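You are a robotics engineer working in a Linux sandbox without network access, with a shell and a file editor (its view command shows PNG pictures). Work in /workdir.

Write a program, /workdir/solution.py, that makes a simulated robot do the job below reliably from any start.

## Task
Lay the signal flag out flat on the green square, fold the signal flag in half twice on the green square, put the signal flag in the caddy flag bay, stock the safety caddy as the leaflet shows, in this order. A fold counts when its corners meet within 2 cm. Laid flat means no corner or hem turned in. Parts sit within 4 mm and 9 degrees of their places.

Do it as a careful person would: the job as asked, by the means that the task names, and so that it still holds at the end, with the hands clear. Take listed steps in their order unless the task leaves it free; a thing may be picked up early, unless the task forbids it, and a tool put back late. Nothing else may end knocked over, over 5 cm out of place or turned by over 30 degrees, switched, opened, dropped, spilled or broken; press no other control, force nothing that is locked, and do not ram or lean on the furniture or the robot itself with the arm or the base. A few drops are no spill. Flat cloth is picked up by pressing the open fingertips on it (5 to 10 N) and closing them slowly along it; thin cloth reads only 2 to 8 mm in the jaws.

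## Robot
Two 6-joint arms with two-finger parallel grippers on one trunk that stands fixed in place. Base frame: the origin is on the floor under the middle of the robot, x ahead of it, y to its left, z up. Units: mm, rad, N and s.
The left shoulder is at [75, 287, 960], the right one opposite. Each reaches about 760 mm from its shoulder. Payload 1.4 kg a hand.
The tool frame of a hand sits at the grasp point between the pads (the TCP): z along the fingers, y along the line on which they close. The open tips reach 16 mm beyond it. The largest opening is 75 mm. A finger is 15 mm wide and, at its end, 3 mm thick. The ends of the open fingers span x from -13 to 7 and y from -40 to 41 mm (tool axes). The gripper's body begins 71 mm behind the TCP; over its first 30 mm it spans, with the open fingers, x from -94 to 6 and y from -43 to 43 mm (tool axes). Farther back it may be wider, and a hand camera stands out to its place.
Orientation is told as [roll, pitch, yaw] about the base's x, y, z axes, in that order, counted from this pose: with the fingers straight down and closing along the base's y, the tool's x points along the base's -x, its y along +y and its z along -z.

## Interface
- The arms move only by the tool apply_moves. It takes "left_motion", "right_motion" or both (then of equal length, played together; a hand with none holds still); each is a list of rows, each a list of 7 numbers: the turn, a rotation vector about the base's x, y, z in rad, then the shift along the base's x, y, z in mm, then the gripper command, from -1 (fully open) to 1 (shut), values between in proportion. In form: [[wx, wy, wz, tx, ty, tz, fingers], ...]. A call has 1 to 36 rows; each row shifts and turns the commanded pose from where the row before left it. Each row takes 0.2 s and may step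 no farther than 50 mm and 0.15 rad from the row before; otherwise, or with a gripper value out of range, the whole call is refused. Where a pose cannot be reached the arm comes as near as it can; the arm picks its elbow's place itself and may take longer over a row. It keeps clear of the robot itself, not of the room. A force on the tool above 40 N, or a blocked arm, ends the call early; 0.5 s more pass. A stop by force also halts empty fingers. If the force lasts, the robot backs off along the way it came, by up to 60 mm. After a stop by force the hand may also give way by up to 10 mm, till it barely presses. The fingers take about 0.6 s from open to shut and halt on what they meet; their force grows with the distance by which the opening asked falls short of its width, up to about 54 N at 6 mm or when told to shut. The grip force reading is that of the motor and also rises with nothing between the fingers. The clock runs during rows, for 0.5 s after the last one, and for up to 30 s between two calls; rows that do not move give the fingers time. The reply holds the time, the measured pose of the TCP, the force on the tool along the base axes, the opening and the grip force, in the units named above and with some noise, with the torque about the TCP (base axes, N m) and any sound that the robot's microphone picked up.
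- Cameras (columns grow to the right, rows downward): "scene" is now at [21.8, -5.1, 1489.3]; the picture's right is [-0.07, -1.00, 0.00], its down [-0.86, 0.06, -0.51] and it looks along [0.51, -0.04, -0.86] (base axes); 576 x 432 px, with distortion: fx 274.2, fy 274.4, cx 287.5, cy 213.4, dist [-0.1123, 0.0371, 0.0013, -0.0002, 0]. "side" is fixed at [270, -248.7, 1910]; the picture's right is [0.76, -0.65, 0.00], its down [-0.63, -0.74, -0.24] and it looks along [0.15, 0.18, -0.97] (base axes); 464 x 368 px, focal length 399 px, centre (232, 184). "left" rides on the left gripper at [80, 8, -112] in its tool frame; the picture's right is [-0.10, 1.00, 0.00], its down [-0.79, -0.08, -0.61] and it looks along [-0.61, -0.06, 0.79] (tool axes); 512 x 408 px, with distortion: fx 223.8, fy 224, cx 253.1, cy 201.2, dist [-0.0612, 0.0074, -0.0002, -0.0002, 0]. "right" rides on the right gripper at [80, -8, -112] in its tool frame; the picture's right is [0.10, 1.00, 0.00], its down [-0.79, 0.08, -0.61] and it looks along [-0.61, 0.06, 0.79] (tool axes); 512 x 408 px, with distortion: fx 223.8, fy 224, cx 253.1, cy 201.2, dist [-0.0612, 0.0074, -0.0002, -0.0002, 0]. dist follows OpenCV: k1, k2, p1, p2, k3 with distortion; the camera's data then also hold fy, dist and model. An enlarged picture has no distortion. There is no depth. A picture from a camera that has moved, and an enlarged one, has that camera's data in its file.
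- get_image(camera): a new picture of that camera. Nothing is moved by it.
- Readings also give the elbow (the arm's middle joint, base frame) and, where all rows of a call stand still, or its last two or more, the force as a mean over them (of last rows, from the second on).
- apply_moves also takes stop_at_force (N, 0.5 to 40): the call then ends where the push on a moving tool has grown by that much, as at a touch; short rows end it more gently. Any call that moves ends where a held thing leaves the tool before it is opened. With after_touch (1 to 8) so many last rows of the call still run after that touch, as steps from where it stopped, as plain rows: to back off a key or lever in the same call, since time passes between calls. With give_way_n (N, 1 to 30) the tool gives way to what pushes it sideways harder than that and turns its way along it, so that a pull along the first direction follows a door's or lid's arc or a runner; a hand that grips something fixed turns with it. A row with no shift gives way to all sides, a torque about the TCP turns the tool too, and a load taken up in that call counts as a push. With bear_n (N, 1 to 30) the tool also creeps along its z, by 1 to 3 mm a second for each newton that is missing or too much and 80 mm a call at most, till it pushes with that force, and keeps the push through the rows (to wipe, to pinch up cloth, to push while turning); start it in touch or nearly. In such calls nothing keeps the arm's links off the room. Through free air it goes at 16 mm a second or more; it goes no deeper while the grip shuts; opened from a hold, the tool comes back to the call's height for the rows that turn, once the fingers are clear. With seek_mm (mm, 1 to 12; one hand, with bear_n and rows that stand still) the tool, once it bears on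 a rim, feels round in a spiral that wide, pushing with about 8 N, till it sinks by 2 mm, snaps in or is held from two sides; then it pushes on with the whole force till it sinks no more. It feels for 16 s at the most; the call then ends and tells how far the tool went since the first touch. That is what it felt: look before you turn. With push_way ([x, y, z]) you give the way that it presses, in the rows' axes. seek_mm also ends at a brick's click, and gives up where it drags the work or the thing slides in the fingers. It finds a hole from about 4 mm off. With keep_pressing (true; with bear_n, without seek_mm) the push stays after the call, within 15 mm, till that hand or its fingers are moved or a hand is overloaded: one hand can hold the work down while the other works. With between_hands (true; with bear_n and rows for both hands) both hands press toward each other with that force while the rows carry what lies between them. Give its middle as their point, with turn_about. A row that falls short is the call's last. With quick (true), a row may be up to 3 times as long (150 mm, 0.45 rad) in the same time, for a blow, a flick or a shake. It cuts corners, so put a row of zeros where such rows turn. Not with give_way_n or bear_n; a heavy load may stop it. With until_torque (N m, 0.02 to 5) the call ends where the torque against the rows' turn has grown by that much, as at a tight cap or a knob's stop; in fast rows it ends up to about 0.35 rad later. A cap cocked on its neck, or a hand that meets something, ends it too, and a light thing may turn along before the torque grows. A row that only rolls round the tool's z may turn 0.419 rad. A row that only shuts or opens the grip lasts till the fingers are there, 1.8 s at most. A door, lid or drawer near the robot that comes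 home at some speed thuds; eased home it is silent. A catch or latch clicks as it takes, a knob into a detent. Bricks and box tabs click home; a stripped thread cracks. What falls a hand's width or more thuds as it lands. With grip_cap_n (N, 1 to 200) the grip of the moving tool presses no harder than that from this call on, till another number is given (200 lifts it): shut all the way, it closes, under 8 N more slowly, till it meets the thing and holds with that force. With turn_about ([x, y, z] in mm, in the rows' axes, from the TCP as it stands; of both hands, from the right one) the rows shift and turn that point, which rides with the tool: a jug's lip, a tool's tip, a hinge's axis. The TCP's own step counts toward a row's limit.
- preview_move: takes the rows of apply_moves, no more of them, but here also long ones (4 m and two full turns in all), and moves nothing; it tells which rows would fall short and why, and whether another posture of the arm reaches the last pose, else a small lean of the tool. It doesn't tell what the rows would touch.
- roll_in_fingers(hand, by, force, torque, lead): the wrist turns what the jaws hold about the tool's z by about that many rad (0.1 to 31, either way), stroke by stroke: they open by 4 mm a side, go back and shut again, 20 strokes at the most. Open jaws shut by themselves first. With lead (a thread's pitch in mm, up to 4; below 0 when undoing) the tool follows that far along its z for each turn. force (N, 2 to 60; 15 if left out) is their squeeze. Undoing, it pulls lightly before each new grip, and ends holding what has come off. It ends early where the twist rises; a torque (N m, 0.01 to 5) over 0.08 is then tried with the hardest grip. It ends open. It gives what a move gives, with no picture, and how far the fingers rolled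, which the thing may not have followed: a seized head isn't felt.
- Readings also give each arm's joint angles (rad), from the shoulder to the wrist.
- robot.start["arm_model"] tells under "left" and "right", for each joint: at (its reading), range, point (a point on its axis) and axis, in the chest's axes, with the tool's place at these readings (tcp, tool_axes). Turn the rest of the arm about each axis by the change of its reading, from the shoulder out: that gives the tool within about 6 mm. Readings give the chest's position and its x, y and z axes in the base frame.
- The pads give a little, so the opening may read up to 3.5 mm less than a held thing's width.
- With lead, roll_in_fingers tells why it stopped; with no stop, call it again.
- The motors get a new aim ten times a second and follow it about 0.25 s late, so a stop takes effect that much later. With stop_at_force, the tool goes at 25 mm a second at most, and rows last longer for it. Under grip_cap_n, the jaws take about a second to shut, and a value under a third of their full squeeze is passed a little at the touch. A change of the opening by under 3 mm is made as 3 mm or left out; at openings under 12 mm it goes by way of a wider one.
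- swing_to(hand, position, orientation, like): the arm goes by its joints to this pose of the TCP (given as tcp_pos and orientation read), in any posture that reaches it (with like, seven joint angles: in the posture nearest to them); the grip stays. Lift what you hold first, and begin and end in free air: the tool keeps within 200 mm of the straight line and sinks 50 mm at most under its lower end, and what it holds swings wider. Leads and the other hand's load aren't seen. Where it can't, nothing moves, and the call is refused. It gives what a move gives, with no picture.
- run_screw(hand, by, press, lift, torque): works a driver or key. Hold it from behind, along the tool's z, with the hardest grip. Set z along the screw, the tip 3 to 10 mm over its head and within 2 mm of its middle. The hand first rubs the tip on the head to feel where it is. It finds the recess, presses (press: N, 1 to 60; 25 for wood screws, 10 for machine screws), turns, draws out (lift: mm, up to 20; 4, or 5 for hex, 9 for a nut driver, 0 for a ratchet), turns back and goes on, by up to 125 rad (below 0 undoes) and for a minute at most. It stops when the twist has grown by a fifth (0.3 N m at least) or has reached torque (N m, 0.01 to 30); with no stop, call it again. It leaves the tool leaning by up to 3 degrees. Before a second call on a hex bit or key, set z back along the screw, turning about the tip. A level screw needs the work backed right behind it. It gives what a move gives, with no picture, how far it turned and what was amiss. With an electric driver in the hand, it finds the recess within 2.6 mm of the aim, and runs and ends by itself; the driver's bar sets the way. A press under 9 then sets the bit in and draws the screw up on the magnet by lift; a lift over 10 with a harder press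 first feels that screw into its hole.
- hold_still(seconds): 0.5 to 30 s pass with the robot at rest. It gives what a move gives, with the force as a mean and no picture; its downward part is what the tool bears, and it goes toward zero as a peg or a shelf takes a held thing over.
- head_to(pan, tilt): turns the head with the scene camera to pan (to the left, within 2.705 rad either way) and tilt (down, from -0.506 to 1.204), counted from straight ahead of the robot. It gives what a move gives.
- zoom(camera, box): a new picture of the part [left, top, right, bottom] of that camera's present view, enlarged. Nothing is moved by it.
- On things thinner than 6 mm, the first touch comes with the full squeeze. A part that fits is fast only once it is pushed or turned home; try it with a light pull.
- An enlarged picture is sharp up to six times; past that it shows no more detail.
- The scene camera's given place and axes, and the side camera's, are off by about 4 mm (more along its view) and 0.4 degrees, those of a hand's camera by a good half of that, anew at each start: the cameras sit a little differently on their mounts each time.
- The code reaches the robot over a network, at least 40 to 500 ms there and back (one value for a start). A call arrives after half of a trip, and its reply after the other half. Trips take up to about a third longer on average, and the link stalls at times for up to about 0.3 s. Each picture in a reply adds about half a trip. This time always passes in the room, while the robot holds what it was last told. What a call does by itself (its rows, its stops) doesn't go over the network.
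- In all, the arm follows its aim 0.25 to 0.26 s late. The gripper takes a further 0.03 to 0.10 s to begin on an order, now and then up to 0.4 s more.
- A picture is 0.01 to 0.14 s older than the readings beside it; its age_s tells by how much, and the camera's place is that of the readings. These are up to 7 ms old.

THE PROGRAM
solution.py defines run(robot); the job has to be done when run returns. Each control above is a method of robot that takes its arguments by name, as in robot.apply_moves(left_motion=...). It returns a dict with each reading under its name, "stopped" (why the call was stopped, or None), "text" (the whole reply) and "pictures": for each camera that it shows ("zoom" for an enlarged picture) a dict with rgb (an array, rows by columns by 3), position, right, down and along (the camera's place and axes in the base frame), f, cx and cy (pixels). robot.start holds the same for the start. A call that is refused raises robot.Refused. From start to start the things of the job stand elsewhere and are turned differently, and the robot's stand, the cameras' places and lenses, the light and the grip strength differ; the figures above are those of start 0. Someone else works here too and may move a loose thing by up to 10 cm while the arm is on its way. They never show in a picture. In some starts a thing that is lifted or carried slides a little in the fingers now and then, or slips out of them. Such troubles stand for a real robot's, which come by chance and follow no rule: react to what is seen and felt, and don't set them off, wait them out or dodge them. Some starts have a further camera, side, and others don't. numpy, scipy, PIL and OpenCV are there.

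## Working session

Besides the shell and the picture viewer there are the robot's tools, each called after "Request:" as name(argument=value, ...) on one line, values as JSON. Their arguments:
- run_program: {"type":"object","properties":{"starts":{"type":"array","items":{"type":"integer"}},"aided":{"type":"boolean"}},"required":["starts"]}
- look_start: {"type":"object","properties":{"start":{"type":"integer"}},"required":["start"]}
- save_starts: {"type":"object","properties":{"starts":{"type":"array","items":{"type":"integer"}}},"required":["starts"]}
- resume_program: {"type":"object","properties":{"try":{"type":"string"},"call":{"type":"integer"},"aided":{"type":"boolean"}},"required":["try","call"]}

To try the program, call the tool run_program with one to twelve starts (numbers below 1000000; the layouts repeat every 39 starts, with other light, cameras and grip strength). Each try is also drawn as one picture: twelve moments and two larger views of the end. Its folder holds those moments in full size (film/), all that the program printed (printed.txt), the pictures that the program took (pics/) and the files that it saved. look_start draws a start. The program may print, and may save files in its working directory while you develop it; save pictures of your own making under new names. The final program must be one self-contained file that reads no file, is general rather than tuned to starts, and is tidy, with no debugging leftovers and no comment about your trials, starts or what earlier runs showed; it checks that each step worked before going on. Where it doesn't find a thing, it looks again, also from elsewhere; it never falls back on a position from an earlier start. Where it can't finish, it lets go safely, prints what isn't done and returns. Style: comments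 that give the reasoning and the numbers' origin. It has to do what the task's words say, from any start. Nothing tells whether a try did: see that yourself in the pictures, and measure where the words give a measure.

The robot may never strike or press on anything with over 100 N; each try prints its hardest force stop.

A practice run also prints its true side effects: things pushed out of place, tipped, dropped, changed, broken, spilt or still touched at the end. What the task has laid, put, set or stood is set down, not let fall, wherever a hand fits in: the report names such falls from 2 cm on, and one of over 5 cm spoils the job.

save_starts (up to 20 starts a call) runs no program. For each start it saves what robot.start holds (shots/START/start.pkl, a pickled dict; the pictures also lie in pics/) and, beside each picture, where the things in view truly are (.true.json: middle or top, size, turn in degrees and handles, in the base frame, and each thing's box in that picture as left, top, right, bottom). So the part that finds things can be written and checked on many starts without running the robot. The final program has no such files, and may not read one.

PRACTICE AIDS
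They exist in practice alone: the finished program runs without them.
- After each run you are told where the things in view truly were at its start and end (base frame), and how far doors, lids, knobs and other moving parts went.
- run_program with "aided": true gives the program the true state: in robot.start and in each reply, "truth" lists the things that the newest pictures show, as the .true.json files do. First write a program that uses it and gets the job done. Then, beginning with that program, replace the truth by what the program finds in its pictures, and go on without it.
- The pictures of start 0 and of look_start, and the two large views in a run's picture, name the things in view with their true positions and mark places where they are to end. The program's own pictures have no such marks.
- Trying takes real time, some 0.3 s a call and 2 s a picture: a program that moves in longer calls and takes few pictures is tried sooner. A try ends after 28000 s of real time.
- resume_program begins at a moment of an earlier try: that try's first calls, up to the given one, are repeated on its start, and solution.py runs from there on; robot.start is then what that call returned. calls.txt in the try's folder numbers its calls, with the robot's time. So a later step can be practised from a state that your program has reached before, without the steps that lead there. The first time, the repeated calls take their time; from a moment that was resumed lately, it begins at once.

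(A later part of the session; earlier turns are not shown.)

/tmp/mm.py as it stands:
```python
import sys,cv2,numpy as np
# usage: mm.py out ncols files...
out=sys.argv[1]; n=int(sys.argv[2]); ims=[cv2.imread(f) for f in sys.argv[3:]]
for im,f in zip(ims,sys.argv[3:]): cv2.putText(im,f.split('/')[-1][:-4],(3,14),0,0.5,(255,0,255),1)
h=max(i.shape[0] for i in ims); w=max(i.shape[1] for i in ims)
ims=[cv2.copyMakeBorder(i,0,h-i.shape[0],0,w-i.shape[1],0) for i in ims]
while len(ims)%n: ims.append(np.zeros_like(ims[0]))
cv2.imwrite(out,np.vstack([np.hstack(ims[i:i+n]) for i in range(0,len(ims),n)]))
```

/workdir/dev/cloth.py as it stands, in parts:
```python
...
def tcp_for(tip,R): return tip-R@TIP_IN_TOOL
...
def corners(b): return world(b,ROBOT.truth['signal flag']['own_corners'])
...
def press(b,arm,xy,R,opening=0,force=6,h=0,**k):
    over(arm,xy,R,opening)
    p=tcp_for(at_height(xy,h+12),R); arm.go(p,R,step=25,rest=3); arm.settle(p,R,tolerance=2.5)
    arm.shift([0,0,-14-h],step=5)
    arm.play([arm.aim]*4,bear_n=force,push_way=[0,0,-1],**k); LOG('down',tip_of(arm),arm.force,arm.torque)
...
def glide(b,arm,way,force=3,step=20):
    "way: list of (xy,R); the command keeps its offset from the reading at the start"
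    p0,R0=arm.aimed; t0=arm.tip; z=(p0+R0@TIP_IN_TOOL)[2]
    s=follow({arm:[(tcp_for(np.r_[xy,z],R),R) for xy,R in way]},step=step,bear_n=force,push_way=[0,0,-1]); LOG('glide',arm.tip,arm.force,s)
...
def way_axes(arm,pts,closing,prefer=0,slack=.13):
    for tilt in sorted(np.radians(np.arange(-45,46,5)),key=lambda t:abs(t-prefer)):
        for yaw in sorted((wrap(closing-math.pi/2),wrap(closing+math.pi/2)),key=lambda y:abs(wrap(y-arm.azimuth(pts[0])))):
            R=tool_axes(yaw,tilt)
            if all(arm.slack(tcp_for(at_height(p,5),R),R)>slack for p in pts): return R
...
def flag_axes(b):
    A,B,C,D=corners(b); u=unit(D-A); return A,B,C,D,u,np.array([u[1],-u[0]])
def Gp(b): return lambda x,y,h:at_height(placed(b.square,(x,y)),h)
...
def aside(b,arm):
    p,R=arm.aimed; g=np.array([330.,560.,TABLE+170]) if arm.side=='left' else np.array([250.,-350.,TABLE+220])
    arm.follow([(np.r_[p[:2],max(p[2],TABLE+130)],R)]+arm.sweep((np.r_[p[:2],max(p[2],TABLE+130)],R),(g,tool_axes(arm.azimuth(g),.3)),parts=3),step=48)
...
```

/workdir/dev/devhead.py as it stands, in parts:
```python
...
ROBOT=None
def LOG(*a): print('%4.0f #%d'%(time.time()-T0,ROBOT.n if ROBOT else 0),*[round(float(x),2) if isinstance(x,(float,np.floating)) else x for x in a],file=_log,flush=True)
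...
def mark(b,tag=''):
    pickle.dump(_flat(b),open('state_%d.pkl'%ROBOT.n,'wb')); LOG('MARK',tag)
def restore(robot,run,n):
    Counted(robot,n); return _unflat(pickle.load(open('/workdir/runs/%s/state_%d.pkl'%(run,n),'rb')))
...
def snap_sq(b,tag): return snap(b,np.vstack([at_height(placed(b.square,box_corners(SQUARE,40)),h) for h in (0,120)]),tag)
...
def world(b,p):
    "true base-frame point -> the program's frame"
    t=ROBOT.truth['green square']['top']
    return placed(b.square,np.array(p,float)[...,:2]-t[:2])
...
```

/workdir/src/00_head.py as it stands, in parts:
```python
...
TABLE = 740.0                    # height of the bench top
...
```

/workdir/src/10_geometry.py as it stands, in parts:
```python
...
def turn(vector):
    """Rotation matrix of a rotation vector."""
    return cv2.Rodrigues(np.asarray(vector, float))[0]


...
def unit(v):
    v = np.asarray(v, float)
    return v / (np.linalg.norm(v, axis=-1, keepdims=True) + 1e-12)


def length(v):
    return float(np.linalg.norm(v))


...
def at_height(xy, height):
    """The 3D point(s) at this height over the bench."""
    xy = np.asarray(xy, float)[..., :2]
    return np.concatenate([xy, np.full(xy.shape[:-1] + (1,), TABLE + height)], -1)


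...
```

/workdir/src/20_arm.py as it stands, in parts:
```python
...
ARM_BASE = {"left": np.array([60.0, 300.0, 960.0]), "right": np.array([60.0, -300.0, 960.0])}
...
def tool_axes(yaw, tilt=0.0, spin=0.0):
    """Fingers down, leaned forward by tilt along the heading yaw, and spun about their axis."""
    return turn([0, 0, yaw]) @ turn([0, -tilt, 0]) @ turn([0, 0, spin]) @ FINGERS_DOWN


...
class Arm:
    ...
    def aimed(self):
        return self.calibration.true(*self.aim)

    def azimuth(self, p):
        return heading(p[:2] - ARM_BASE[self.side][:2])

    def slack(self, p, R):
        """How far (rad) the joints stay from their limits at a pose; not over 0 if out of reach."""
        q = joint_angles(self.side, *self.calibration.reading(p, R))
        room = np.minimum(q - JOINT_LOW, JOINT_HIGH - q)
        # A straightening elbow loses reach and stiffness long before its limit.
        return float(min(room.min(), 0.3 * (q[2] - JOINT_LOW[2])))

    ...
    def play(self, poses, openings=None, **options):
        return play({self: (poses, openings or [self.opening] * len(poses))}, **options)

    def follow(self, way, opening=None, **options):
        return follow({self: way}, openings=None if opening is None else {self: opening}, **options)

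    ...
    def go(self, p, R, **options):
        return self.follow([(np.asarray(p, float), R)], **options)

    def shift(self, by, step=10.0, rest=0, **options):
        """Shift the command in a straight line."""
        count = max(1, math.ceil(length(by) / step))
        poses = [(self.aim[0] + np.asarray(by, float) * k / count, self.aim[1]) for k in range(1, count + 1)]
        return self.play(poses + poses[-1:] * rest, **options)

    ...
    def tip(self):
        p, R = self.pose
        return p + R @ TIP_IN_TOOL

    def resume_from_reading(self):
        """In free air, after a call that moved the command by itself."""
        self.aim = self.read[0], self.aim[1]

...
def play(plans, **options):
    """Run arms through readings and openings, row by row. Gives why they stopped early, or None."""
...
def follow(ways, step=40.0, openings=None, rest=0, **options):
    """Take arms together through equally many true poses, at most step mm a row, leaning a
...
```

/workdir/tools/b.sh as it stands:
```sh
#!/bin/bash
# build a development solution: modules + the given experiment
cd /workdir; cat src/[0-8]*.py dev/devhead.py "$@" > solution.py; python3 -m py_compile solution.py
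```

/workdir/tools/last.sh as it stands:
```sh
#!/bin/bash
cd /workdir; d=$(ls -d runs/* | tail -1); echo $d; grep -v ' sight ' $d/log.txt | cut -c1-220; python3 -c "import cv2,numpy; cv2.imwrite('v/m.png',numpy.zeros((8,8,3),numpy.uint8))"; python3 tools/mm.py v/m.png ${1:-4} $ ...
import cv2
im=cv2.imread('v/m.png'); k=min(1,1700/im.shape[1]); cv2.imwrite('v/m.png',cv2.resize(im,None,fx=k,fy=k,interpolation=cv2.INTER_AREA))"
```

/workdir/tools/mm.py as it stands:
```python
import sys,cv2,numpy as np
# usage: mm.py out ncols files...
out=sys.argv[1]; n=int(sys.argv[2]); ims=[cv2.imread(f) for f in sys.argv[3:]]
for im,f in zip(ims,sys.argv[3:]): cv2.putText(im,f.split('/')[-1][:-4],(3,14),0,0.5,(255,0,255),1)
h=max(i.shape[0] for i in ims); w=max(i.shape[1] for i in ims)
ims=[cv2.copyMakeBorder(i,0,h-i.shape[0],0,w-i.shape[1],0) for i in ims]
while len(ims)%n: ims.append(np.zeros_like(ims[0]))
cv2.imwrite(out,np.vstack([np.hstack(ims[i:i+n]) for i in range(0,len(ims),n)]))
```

View /workdir/v/m.png

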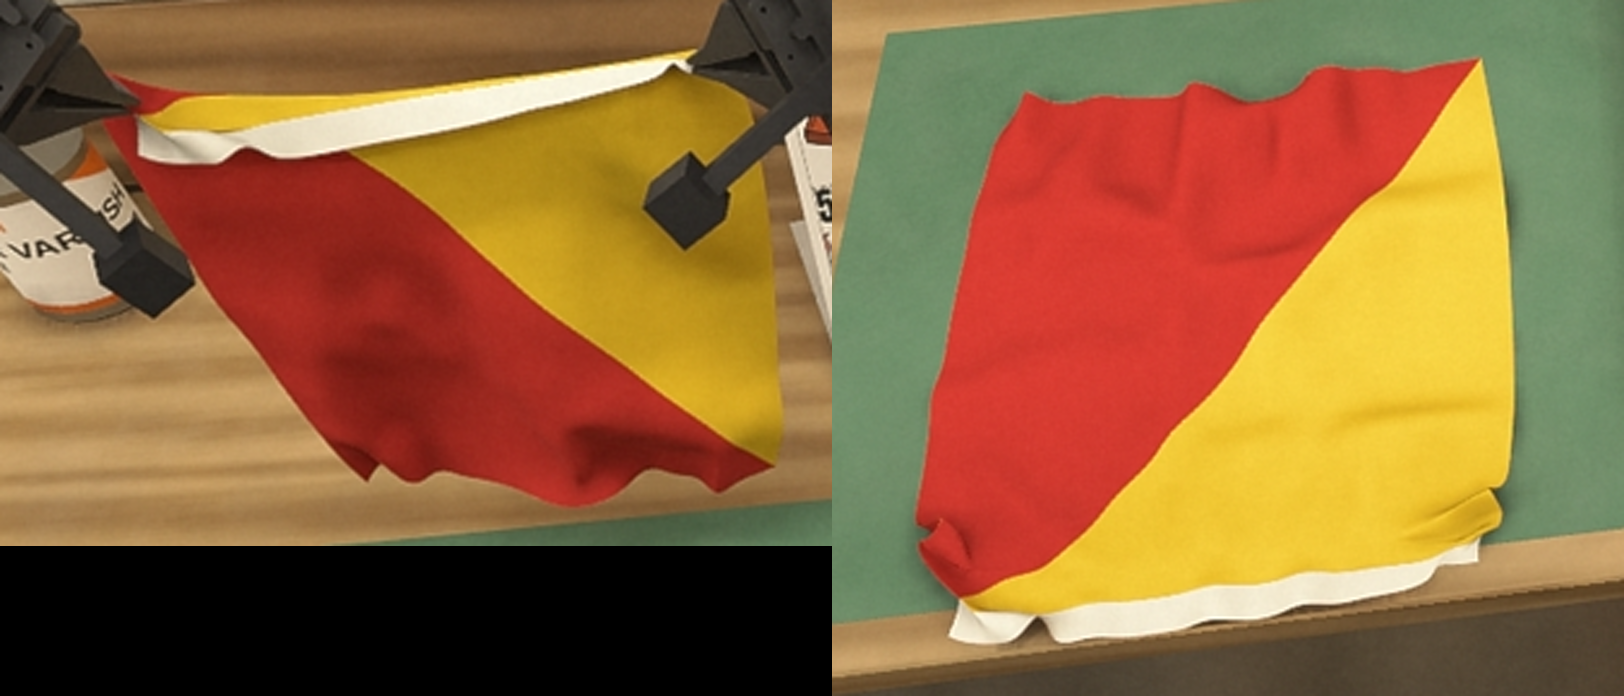

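```bash
cd /workdir; cat >> dev/cloth.py <<'E'
def reach_axes(arm,pts,spins=(0,-90,90,-45,45),slack=.15):
    far=max(pts,key=lambda p:length(p-ARM_BASE[arm.side][:2]))
    for t in np.radians(np.arange(0,46,3)):
        for s in (spins if t<.4 else [s for s in spins if abs(s)>60]):
            R=tool_axes(arm.azimuth(far),t,math.radians(s))
            if all(arm.slack(tcp_for(at_height(p,0),R),R)>slack for p in pts): return R
    return tool_axes(arm.azimuth(far),math.radians(45),-math.pi/2)
def pull2(b,pl,pr,dl,dr,force=3,step=3):
    L,R=b.left,b.right; pts={L:np.array(pl,float),R:np.array(pr,float)}; by={L:np.array(dl,float),R:np.array(dr,float)}
    ax={a:reach_axes(a,[pts[a],pts[a]+by[a]]) for a in (L,R)}
    def to(h,**k): return follow({a:[(tcp_for(at_height(pts[a],h),ax[a]),ax[a])] for a in (L,R)},**k)
    follow({a:[(np.r_[a.aimed[0][:2],max(a.aimed[0][2],TABLE+110)],a.aimed[1])] for a in (L,R)},step=40)
    to(90,step=48,openings={L:0,R:0}); to(16,step=25,rest=2)
    off={a:np.r_[pts[a],TABLE-2]-a.tip for a in (L,R)}
    play({a:([(a.aim[0]+off[a]*k/4,a.aim[1]) for k in range(1,5)],[0]*4) for a in (L,R)})
    play({a:([a.aim]*4,[0]*4) for a in (L,R)},bear_n=force,push_way=[0,0,-1]); t0={a:a.tip for a in (L,R)}
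    n=math.ceil(max(length(dl),length(dr))/step)
    s=play({a:([(a.aim[0]+np.r_[by[a],0]*k/n,a.aim[1]) for k in range(1,n+1)],[0]*n) for a in (L,R)},bear_n=force,push_way=[0,0,-1]); LOG('pulled',t0[L][:2]-pl,t0[R][:2]-pr,L.tip-t0[L],R.tip-t0[R],s)
    play({a:([(a.aim[0]+[0,0,h],a.aim[1]) for h in (5,10,20,40,70)],[0]*5) for a in (L,R)})
    for a in (L,R): a.resume_from_reading()
def sides(b):
    P=corners(b); LOG('AB BC CD DA AC BD',[round(length(P[i]-P[j])) for i,j in ((0,1),(1,2),(2,3),(3,0),(0,2),(1,3))]); return P
E
cat > dev/e46.py <<'E'
def run(robot):
    b=restore(robot,'054_start0',88); L,R=b.left,b.right; G=Gp(b); snap_sq(b,'start')
    for k,(i,j,want) in enumerate(((2,1,305),(2,0,470),(3,1,480),(3,0,305),(2,0,488))):
        P=sides(b); m=P.mean(0); d=unit(P[i]-P[j]); more=min(70,want-length(P[i]-P[j]))+8
        share=.5 if k in (0,3) else (.85 if P[i][0]>P[j][0] else .15)
        pull2(b,P[i]+17*unit(m-P[i]),P[j]+17*unit(m-P[j]),d*more*share,-d*more*(1-share)); snap_sq(b,'k%d'%k); mark(b)
    aside(b,L); aside(b,R); snap_sq(b,'end'); sides(b); mark(b)
E
tools/b.sh dev/cloth.py dev/e46.py
```

```text
(no output)
```

Request:
resume_program(try="054_start0", call=88, aided=true)

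```text
start 0: the program ran to its end; ended at 275 s after 44 calls; force stops 0; side effects: none; picture: runs/055_start0/film.png
truly, at the start (base frame, mm): signal flag middle [485.0, 176.0, 743.0], its own corners [[326.0, 320.0, 740.0], [334.0, 25.0, 740.0], [550.0, 239.0, 741.0], [629.0, 351.0, 740.0]], 74% lying open; green square top [485.0, 215.0, 740.0], turned -90.0 degrees; caddy flag bay top [437.0, -135.0, 744.0], turned -90.0 degrees; signal horn middle [485.0, -342.0, 804.0], turned 43.0 degrees; flashlight middle [572.0, -547.0, 797.0], turned 57.0 degrees; spare plug tube middle [487.0, -420.0, 790.0], turned -137.0 degrees; shear pin tube middle [365.0, -455.0, 775.0], turned -53.0 degrees; large bung middle [425.0, -474.0, 782.0], turned 18.0 degrees; medium bung middle [553.0, -440.0, 776.0], turned -125.0 degrees; small bung middle [420.0, -359.0, 770.0], turned -109.0 degrees; patch tub middle [360.0, -324.0, 778.0], turned -177.0 degrees; safety caddy middle [500.0, -135.0, 760.0], turned -90.0 degrees
truly, at the end (base frame, mm): signal flag middle [525.0, 227.0, 742.0], its own corners [[386.0, 83.0, 742.0], [657.0, 118.0, 743.0], [691.0, 389.0, 740.0], [406.0, 324.0, 741.0]], 45% lying open; green square top [485.0, 215.0, 740.0], turned -90.0 degrees; caddy flag bay top [442.0, -148.0, 744.0], turned -94.0 degrees; signal horn middle [485.0, -342.0, 804.0], turned 43.0 degrees; flashlight middle [572.0, -547.0, 797.0], turned 57.0 degrees; spare plug tube middle [487.0, -420.0, 790.0], turned -137.0 degrees; shear pin tube middle [365.0, -455.0, 775.0], turned -53.0 degrees; large bung middle [425.0, -474.0, 782.0], turned 18.0 degrees; medium bung middle [553.0, -440.0, 776.0], turned -125.0 degrees; small bung middle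 [420.0, -359.0, 770.0], turned -109.0 degrees; patch tub middle [360.0, -324.0, 778.0], turned -177.0 degrees; safety caddy middle [505.0, -153.0, 760.0], turned -94.0 degrees
```

```bash
cd /workdir; rm $(ls -d runs/* | tail -1)/*_start.png; tools/last.sh 3 | grep -v MARK
```

```text
runs/055_start0
 299 #89 snap start [[297.0, 95.0, 740.0], [604.0, 85.0, 740.0], [604.0, 345.0, 740.0], [292.0, 344.0, 740.0]] 760.0 0.79
 299 #89 AB BC CD DA AC BD [307, 260, 312, 249, 396, 405]
 323 #95 pulled [ 0.27 -0.07] [3.36 3.46] [ 2.12 26.55 -0.15] [  4.54 -15.56   0.29] None
 330 #97 snap k0 [[322.0, 99.0, 740.0], [607.0, 74.0, 741.0], [623.0, 363.0, 740.0], [316.0, 346.0, 740.0]] 760.0 0.75
 330 #97 AB BC CD DA AC BD [286, 289, 307, 247, 400, 398]
 366 #103 pulled [5.25 1.39] [-0.04 -2.15] [47.96 44.59 -1.36] [-2.69 -1.23  0.74] None
 373 #105 snap k1 [[321.0, 93.0, 741.0], [625.0, 103.0, 741.0], [634.0, 383.0, 740.0], [373.0, 335.0, 740.0]] 768.0 0.59
 373 #105 AB BC CD DA AC BD [304, 280, 265, 248, 427, 343]
 419 #111 pulled [-0.81  0.82] [4.31 2.63] [-4.24  3.33  0.71] [ 48.38 -29.22  -0.3 ] None
 429 #113 snap k2 [[375.0, 96.0, 741.0], [671.0, 80.0, 743.0], [682.0, 357.0, 740.0], [377.0, 331.0, 740.0]] 760.0 0.57
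 429 #113 AB BC CD DA AC BD [296, 277, 306, 235, 403, 387]
 456 #119 pulled [-0.72  0.04] [1.21 2.16] [ 0.36 32.08  0.21] [  1.27 -25.48   0.74] None
 463 #121 snap k3 [[377.0, 76.0, 741.0], [634.0, 82.0, 743.0], [651.0, 353.0, 740.0], [359.0, 335.0, 740.0]] 759.0 0.53
 463 #121 AB BC CD DA AC BD [257, 272, 293, 260, 390, 374]
 499 #127 pulled [3.83 0.85] [1.01 0.26] [48.19 47.34 -0.82] [-1.21 -0.99  1.07] None
 508 #129 snap k4 [[386.0, 83.0, 742.0], [657.0, 118.0, 743.0], [691.0, 389.0, 740.0], [406.0, 324.0, 741.0]] 762.0 0.45
 515 #132 snap end [[386.0, 83.0, 742.0], [657.0, 118.0, 743.0], [691.0, 389.0, 740.0], [406.0, 324.0, 741.0]] 762.0 0.45
 515 #132 AB BC CD DA AC BD [273, 273, 292, 242, 432, 325]
```

View /workdir/v/m.png

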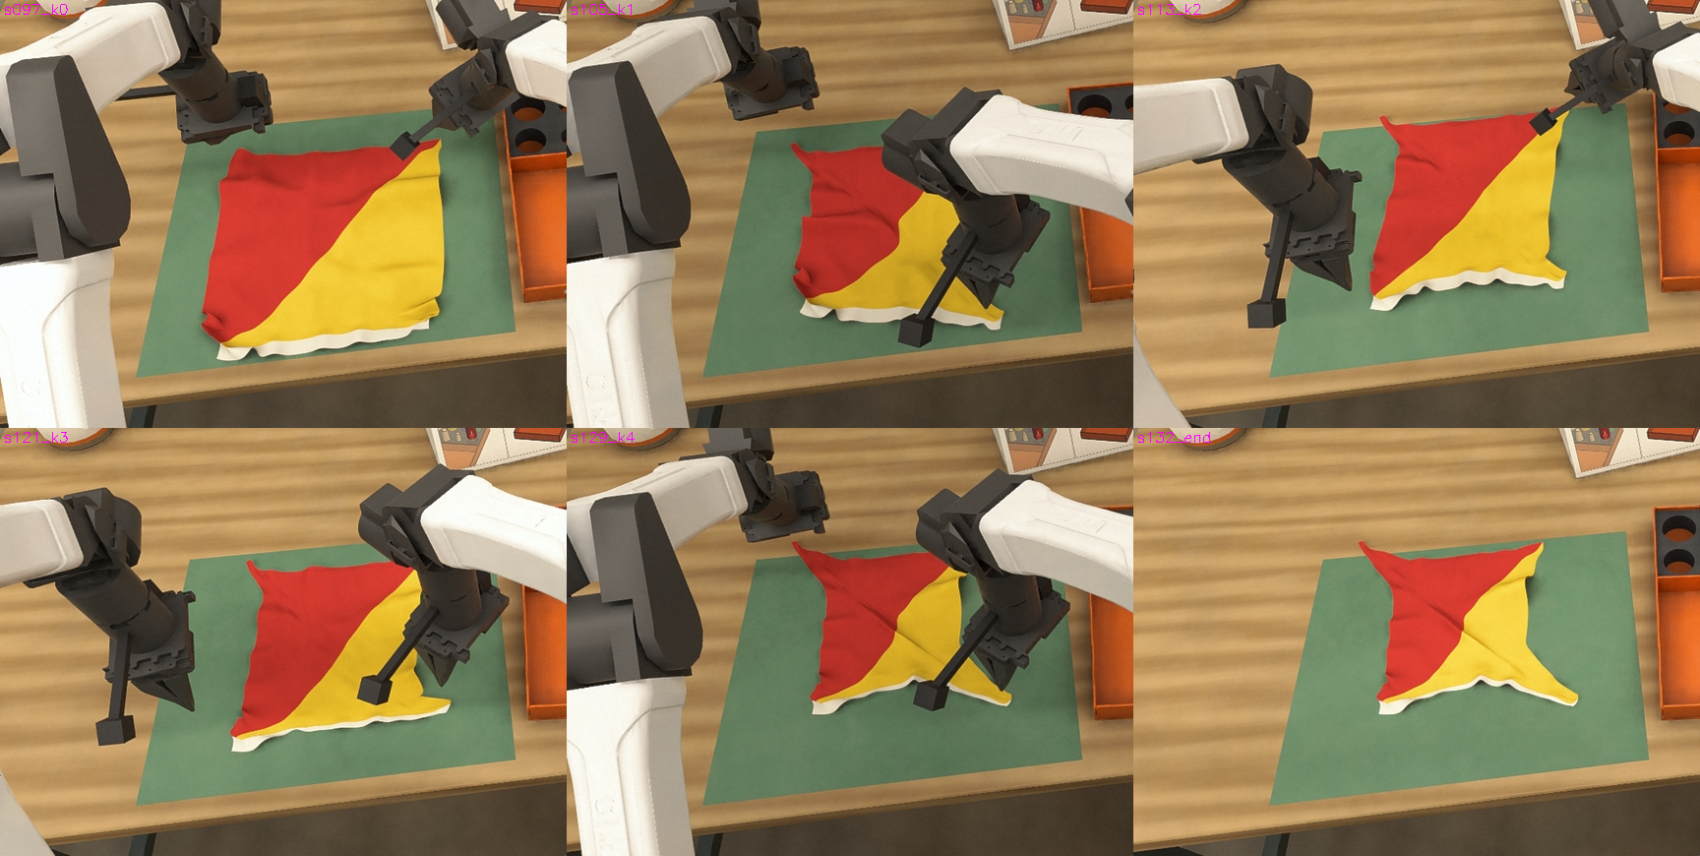

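```bash
cd /workdir; cat >> dev/cloth.py <<'E'
def stroke1(b,arm,a,e,h,step=6,opening=0,R=None):
    d=unit(e-a); R=reach_axes(arm,[a,e],spins=(0,-70,70),slack=.17) if R is None else R
    a0=a-20*d; p,R0=arm.aimed
    arm.follow([(np.r_[p[:2],max(p[2],TABLE+70)],R0),(tcp_for(at_height(a0,60),R),R)],step=45,opening=opening)
    arm.go(tcp_for(at_height(a0,h+6),R),R,step=20)
    dz=0; zs=[]
    for k in (0,.3,.65,1):
        arm.go(tcp_for(at_height(a+(e-a)*k,h+dz),R),R,step=step); dz+=TABLE+h-arm.tip[2]; zs.append(arm.tip[2]-TABLE)
    LOG('stroke',a,e,np.array(zs))
    arm.go(arm.aimed[0]+[0,0,60],R)
def move_flag(b,arm,a,by,ang=0,spin=0):
    R0=way_axes(arm,[a,a+by],spin,slack=.15); press(b,arm,a,R0,75,5)
    glide(b,arm,[(a+by,turn([0,0,ang])@R0)],force=5,step=2.5); arm.shift([0,0,40],step=8); arm.resume_from_reading()
def foldpts(b):
    return world(b,ROBOT.truth['signal flag']['corners'])
E
cat > dev/e47.py <<'E'
def run(robot):
    b=restore(robot,'040_start0',73); L,R=b.left,b.right; G=Gp(b); snap_sq(b,'start')
    A,B,C,D,u,v=flag_axes(b); move_flag(b,L,A+150*u+110*v,np.array([-25,110]),0,math.pi/2); aside(b,L); snap_sq(b,'moved'); mark(b)
    for k in range(6):
        A,B,C,D,u,v=flag_axes(b); s=(240,190,250,150,240,190)[k]
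        wB,wC=(381+(B-A)@v)/2-10,(381+(C-A)@v)/2-10; w=wB+(wC-wB)*s/305
        f=A+s*u+w*v; stroke1(b,L,f-55*v,f+60*v,10); snap_sq(b,'k%d'%k)
    aside(b,L); snap_sq(b,'end'); mark(b)
E
tools/b.sh dev/cloth.py dev/e47.py
```

```text
(no output)
```

Request:
resume_program(try="040_start0", call=73, aided=true)

```text
start 0: the program ran to its end; ended at 264 s after 60 calls; force stops 0; side effects: none; picture: runs/056_start0/film.png
truly, at the start (base frame, mm): signal flag middle [485.0, 176.0, 743.0], its own corners [[326.0, 320.0, 740.0], [334.0, 25.0, 740.0], [550.0, 239.0, 741.0], [629.0, 351.0, 740.0]], 74% lying open; green square top [485.0, 215.0, 740.0], turned -90.0 degrees; caddy flag bay top [437.0, -135.0, 744.0], turned -90.0 degrees; signal horn middle [485.0, -342.0, 804.0], turned 43.0 degrees; flashlight middle [572.0, -547.0, 797.0], turned 57.0 degrees; spare plug tube middle [487.0, -420.0, 790.0], turned -137.0 degrees; shear pin tube middle [365.0, -455.0, 775.0], turned -53.0 degrees; large bung middle [425.0, -474.0, 782.0], turned 18.0 degrees; medium bung middle [553.0, -440.0, 776.0], turned -125.0 degrees; small bung middle [420.0, -359.0, 770.0], turned -109.0 degrees; patch tub middle [360.0, -324.0, 778.0], turned -177.0 degrees; safety caddy middle [500.0, -135.0, 760.0], turned -90.0 degrees
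truly, at the end (base frame, mm): signal flag middle [472.0, 272.0, 741.0], its own corners [[300.0, 422.0, 740.0], [324.0, 186.0, 741.0], [622.0, 252.0, 741.0], [603.0, 460.0, 740.0]], 81% lying open; green square top [485.0, 215.0, 740.0], turned -90.0 degrees; caddy flag bay top [437.0, -135.0, 744.0], turned -90.0 degrees; signal horn middle [485.0, -342.0, 804.0], turned 43.0 degrees; flashlight middle [572.0, -547.0, 797.0], turned 57.0 degrees; spare plug tube middle [487.0, -420.0, 790.0], turned -137.0 degrees; shear pin tube middle [365.0, -455.0, 775.0], turned -53.0 degrees; large bung middle [425.0, -474.0, 782.0], turned 18.0 degrees; medium bung middle [553.0, -440.0, 776.0], turned -125.0 degrees; small bung middle [420.0, -359.0, 770.0], turned -109.0 degrees; patch tub middle [360.0, -324.0, 778.0], turned -177.0 degrees
```

```bash
cd /workdir; rm $(ls -d runs/* | tail -1)/*_start.png; tools/last.sh 4 | grep -v MARK
```

```text
runs/056_start0
  82 #74 snap start [[326.0, 320.0, 740.0], [334.0, 60.0, 740.0], [608.0, 196.0, 741.0], [629.0, 351.0, 740.0]] 761.0 0.78
  90 #78 down [479.93 227.74 735.41] [-1.73  0.31  3.84] [ 0.07 -0.1  -0.02]
 120 #80 glide [454.31 334.19 735.96] [ 2.7 -2.1  6. ] None
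 127 #83 snap moved [[300.0, 422.0, 740.0], [314.0, 164.0, 740.0], [584.0, 304.0, 741.0], [603.0, 460.0, 740.0]] 762.0 0.78
 147 #89 stroke [557.82 243.46] [573.08 129.47] [14.93 10.03 11.26  9.68]
 150 #91 snap k0 [[300.0, 422.0, 740.0], [316.0, 171.0, 740.0], [596.0, 291.0, 741.0], [603.0, 460.0, 740.0]] 763.0 0.78
 172 #97 stroke [509.84 225.07] [525.1  111.09] [14.73 10.89 10.36  9.63]
 174 #99 snap k1 [[300.0, 422.0, 740.0], [321.0, 169.0, 740.0], [610.0, 266.0, 741.0], [603.0, 460.0, 740.0]] 758.0 0.8
 189 #105 stroke [569.68 230.23] [584.94 116.25] [14.5  11.7   9.64 10.1 ]
 191 #107 snap k2 [[300.0, 422.0, 740.0], [324.0, 185.0, 741.0], [621.0, 252.0, 741.0], [603.0, 460.0, 740.0]] 757.0 0.81
 204 #113 stroke [471.85 207.35] [487.11  93.37] [16.07  8.94 11.17  8.74]
 206 #115 snap k3 [[300.0, 422.0, 740.0], [324.0, 185.0, 741.0], [621.0, 252.0, 741.0], [603.0, 460.0, 740.0]] 757.0 0.81
 220 #121 stroke [560.48 223.61] [575.74 109.63] [15.89 10.21  9.38 12.18]
 222 #123 snap k4 [[300.0, 422.0, 740.0], [324.0, 186.0, 741.0], [622.0, 252.0, 741.0], [603.0, 460.0, 740.0]] 757.0 0.81
 232 #129 stroke [511.22 214.72] [526.48 100.74] [15.   10.16 10.43  9.68]
 234 #131 snap k5 [[300.0, 422.0, 740.0], [324.0, 186.0, 741.0], [622.0, 252.0, 741.0], [603.0, 460.0, 740.0]] 757.0 0.81
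 238 #133 snap end [[300.0, 422.0, 740.0], [324.0, 186.0, 741.0], [622.0, 252.0, 741.0], [603.0, 460.0, 740.0]] 757.0 0.81
```

View /workdir/v/m.png

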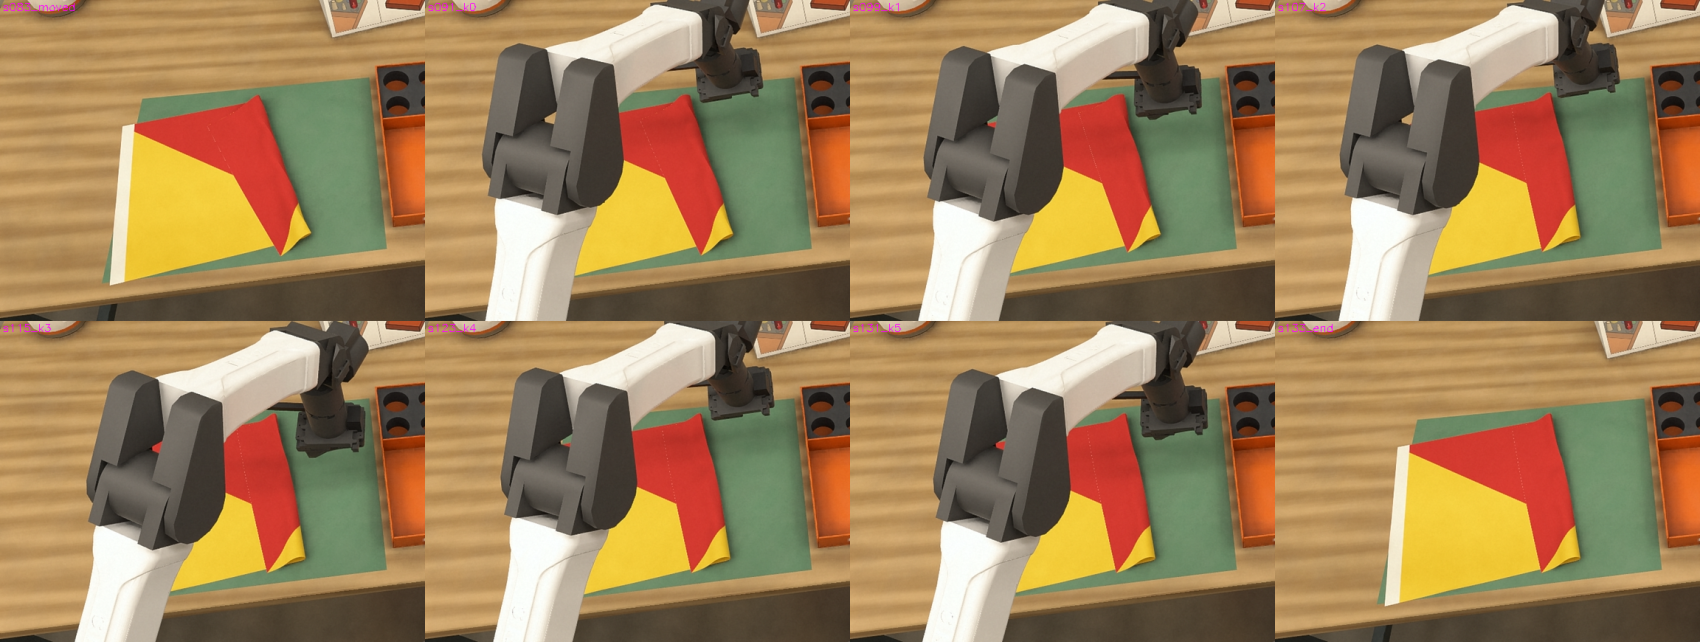

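```bash
cd /workdir; cat > dev/e48.py <<'E'
def run(robot):
    b=restore(robot,'056_start0',133); L,R=b.left,b.right; G=Gp(b); snap_sq(b,'start')
    for k in range(7):
        A,B,C,D,u,v=flag_axes(b); s=(150,220,80,150,220,80,150)[k]
        wB,wC=(381+(B-A)@v)/2-10,(381+(C-A)@v)/2-10; w=wB+(wC-wB)*s/305
        f=A+s*u+w*v; stroke1(b,L,f-55*v,f+70*v,2); snap_sq(b,'k%d'%k); mark(b)
    aside(b,L); snap_sq(b,'end'); mark(b)
E
tools/b.sh dev/cloth.py dev/e48.py
```

```text
(no output)
```

Request:
resume_program(try="056_start0", call=133, aided=true)

```text
start 0: the program ran to its end; ended at 370 s after 59 calls; force stops 0; side effects: none; picture: runs/057_start0/film.png
truly, at the start (base frame, mm): signal flag middle [485.0, 176.0, 743.0], its own corners [[326.0, 320.0, 740.0], [334.0, 25.0, 740.0], [550.0, 239.0, 741.0], [629.0, 351.0, 740.0]], 74% lying open; green square top [485.0, 215.0, 740.0], turned -90.0 degrees; caddy flag bay top [437.0, -135.0, 744.0], turned -90.0 degrees; signal horn middle [485.0, -342.0, 804.0], turned 43.0 degrees; flashlight middle [572.0, -547.0, 797.0], turned 57.0 degrees; spare plug tube middle [487.0, -420.0, 790.0], turned -137.0 degrees; shear pin tube middle [365.0, -455.0, 775.0], turned -53.0 degrees; large bung middle [425.0, -474.0, 782.0], turned 18.0 degrees; medium bung middle [553.0, -440.0, 776.0], turned -125.0 degrees; small bung middle [420.0, -359.0, 770.0], turned -109.0 degrees; patch tub middle [360.0, -324.0, 778.0], turned -177.0 degrees; safety caddy middle [500.0, -135.0, 760.0], turned -90.0 degrees
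truly, at the end (base frame, mm): signal flag middle [473.0, 266.0, 741.0], its own corners [[300.0, 421.0, 740.0], [332.0, 172.0, 740.0], [631.0, 218.0, 741.0], [603.0, 460.0, 740.0]], 84% lying open; green square top [485.0, 215.0, 740.0], turned -90.0 degrees; caddy flag bay top [437.0, -135.0, 744.0], turned -90.0 degrees; signal horn middle [485.0, -342.0, 804.0], turned 43.0 degrees; flashlight middle [572.0, -547.0, 797.0], turned 57.0 degrees; spare plug tube middle [487.0, -420.0, 790.0], turned -137.0 degrees; shear pin tube middle [365.0, -455.0, 775.0], turned -53.0 degrees; large bung middle [425.0, -474.0, 782.0], turned 18.0 degrees; medium bung middle [553.0, -440.0, 776.0], turned -125.0 degrees; small bung middle [420.0, -359.0, 770.0], turned -109.0 degrees; patch tub middle [360.0, -324.0, 778.0], turned -177.0 degrees
```

```bash
cd /workdir; rm $(ls -d runs/* | tail -1)/*_start.png; tools/last.sh 4 | grep -v MARK
```

```text
runs/057_start0
 165 #134 snap start [[300.0, 422.0, 740.0], [324.0, 186.0, 741.0], [622.0, 252.0, 741.0], [603.0, 460.0, 740.0]] 757.0 0.81
 191 #140 stroke [471.82 207.57] [488.41  83.68] [6.75 3.2  1.4  2.2 ]
 193 #142 snap k0 [[300.0, 422.0, 740.0], [324.0, 186.0, 741.0], [621.0, 252.0, 741.0], [603.0, 460.0, 740.0]] 757.0 0.81
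 216 #148 stroke [540.77 220.13] [557.35  96.24] [6.05 4.58 0.46 3.36]
 218 #150 snap k1 [[300.0, 422.0, 740.0], [324.0, 189.0, 741.0], [623.0, 250.0, 741.0], [603.0, 460.0, 740.0]] 758.0 0.81
 246 #156 stroke [402.77 195.87] [419.35  71.97] [7.03 1.28 2.13 2.62]
 248 #158 snap k2 [[300.0, 421.0, 740.0], [324.0, 159.0, 741.0], [612.0, 259.0, 741.0], [603.0, 460.0, 740.0]] 760.0 0.81
 274 #164 stroke [473.14 202.68] [490.13  78.84] [7.02 2.21 2.38 1.12]
 276 #166 snap k3 [[300.0, 421.0, 740.0], [330.0, 171.0, 740.0], [617.0, 244.0, 741.0], [603.0, 460.0, 740.0]] 759.0 0.82
 305 #172 stroke [542.07 215.28] [559.06  91.44] [7.53 2.49 1.74 2.8 ]
 307 #174 snap k4 [[300.0, 421.0, 740.0], [333.0, 177.0, 741.0], [634.0, 213.0, 741.0], [603.0, 460.0, 740.0]] 759.0 0.84
 330 #180 stroke [404.79 185.88] [421.78  62.04] [7.17 1.39 2.4  2.39]
 332 #182 snap k5 [[300.0, 421.0, 740.0], [331.0, 171.0, 740.0], [631.0, 218.0, 741.0], [603.0, 460.0, 740.0]] 760.0 0.84
 355 #188 stroke [474.2  194.95] [491.19  71.11] [8.75 1.54 1.33 2.33]
 357 #190 snap k6 [[300.0, 421.0, 740.0], [332.0, 172.0, 740.0], [631.0, 218.0, 741.0], [603.0, 460.0, 740.0]] 760.0 0.84
 361 #192 snap end [[300.0, 421.0, 740.0], [332.0, 172.0, 740.0], [631.0, 218.0, 741.0], [603.0, 460.0, 740.0]] 760.0 0.84
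```

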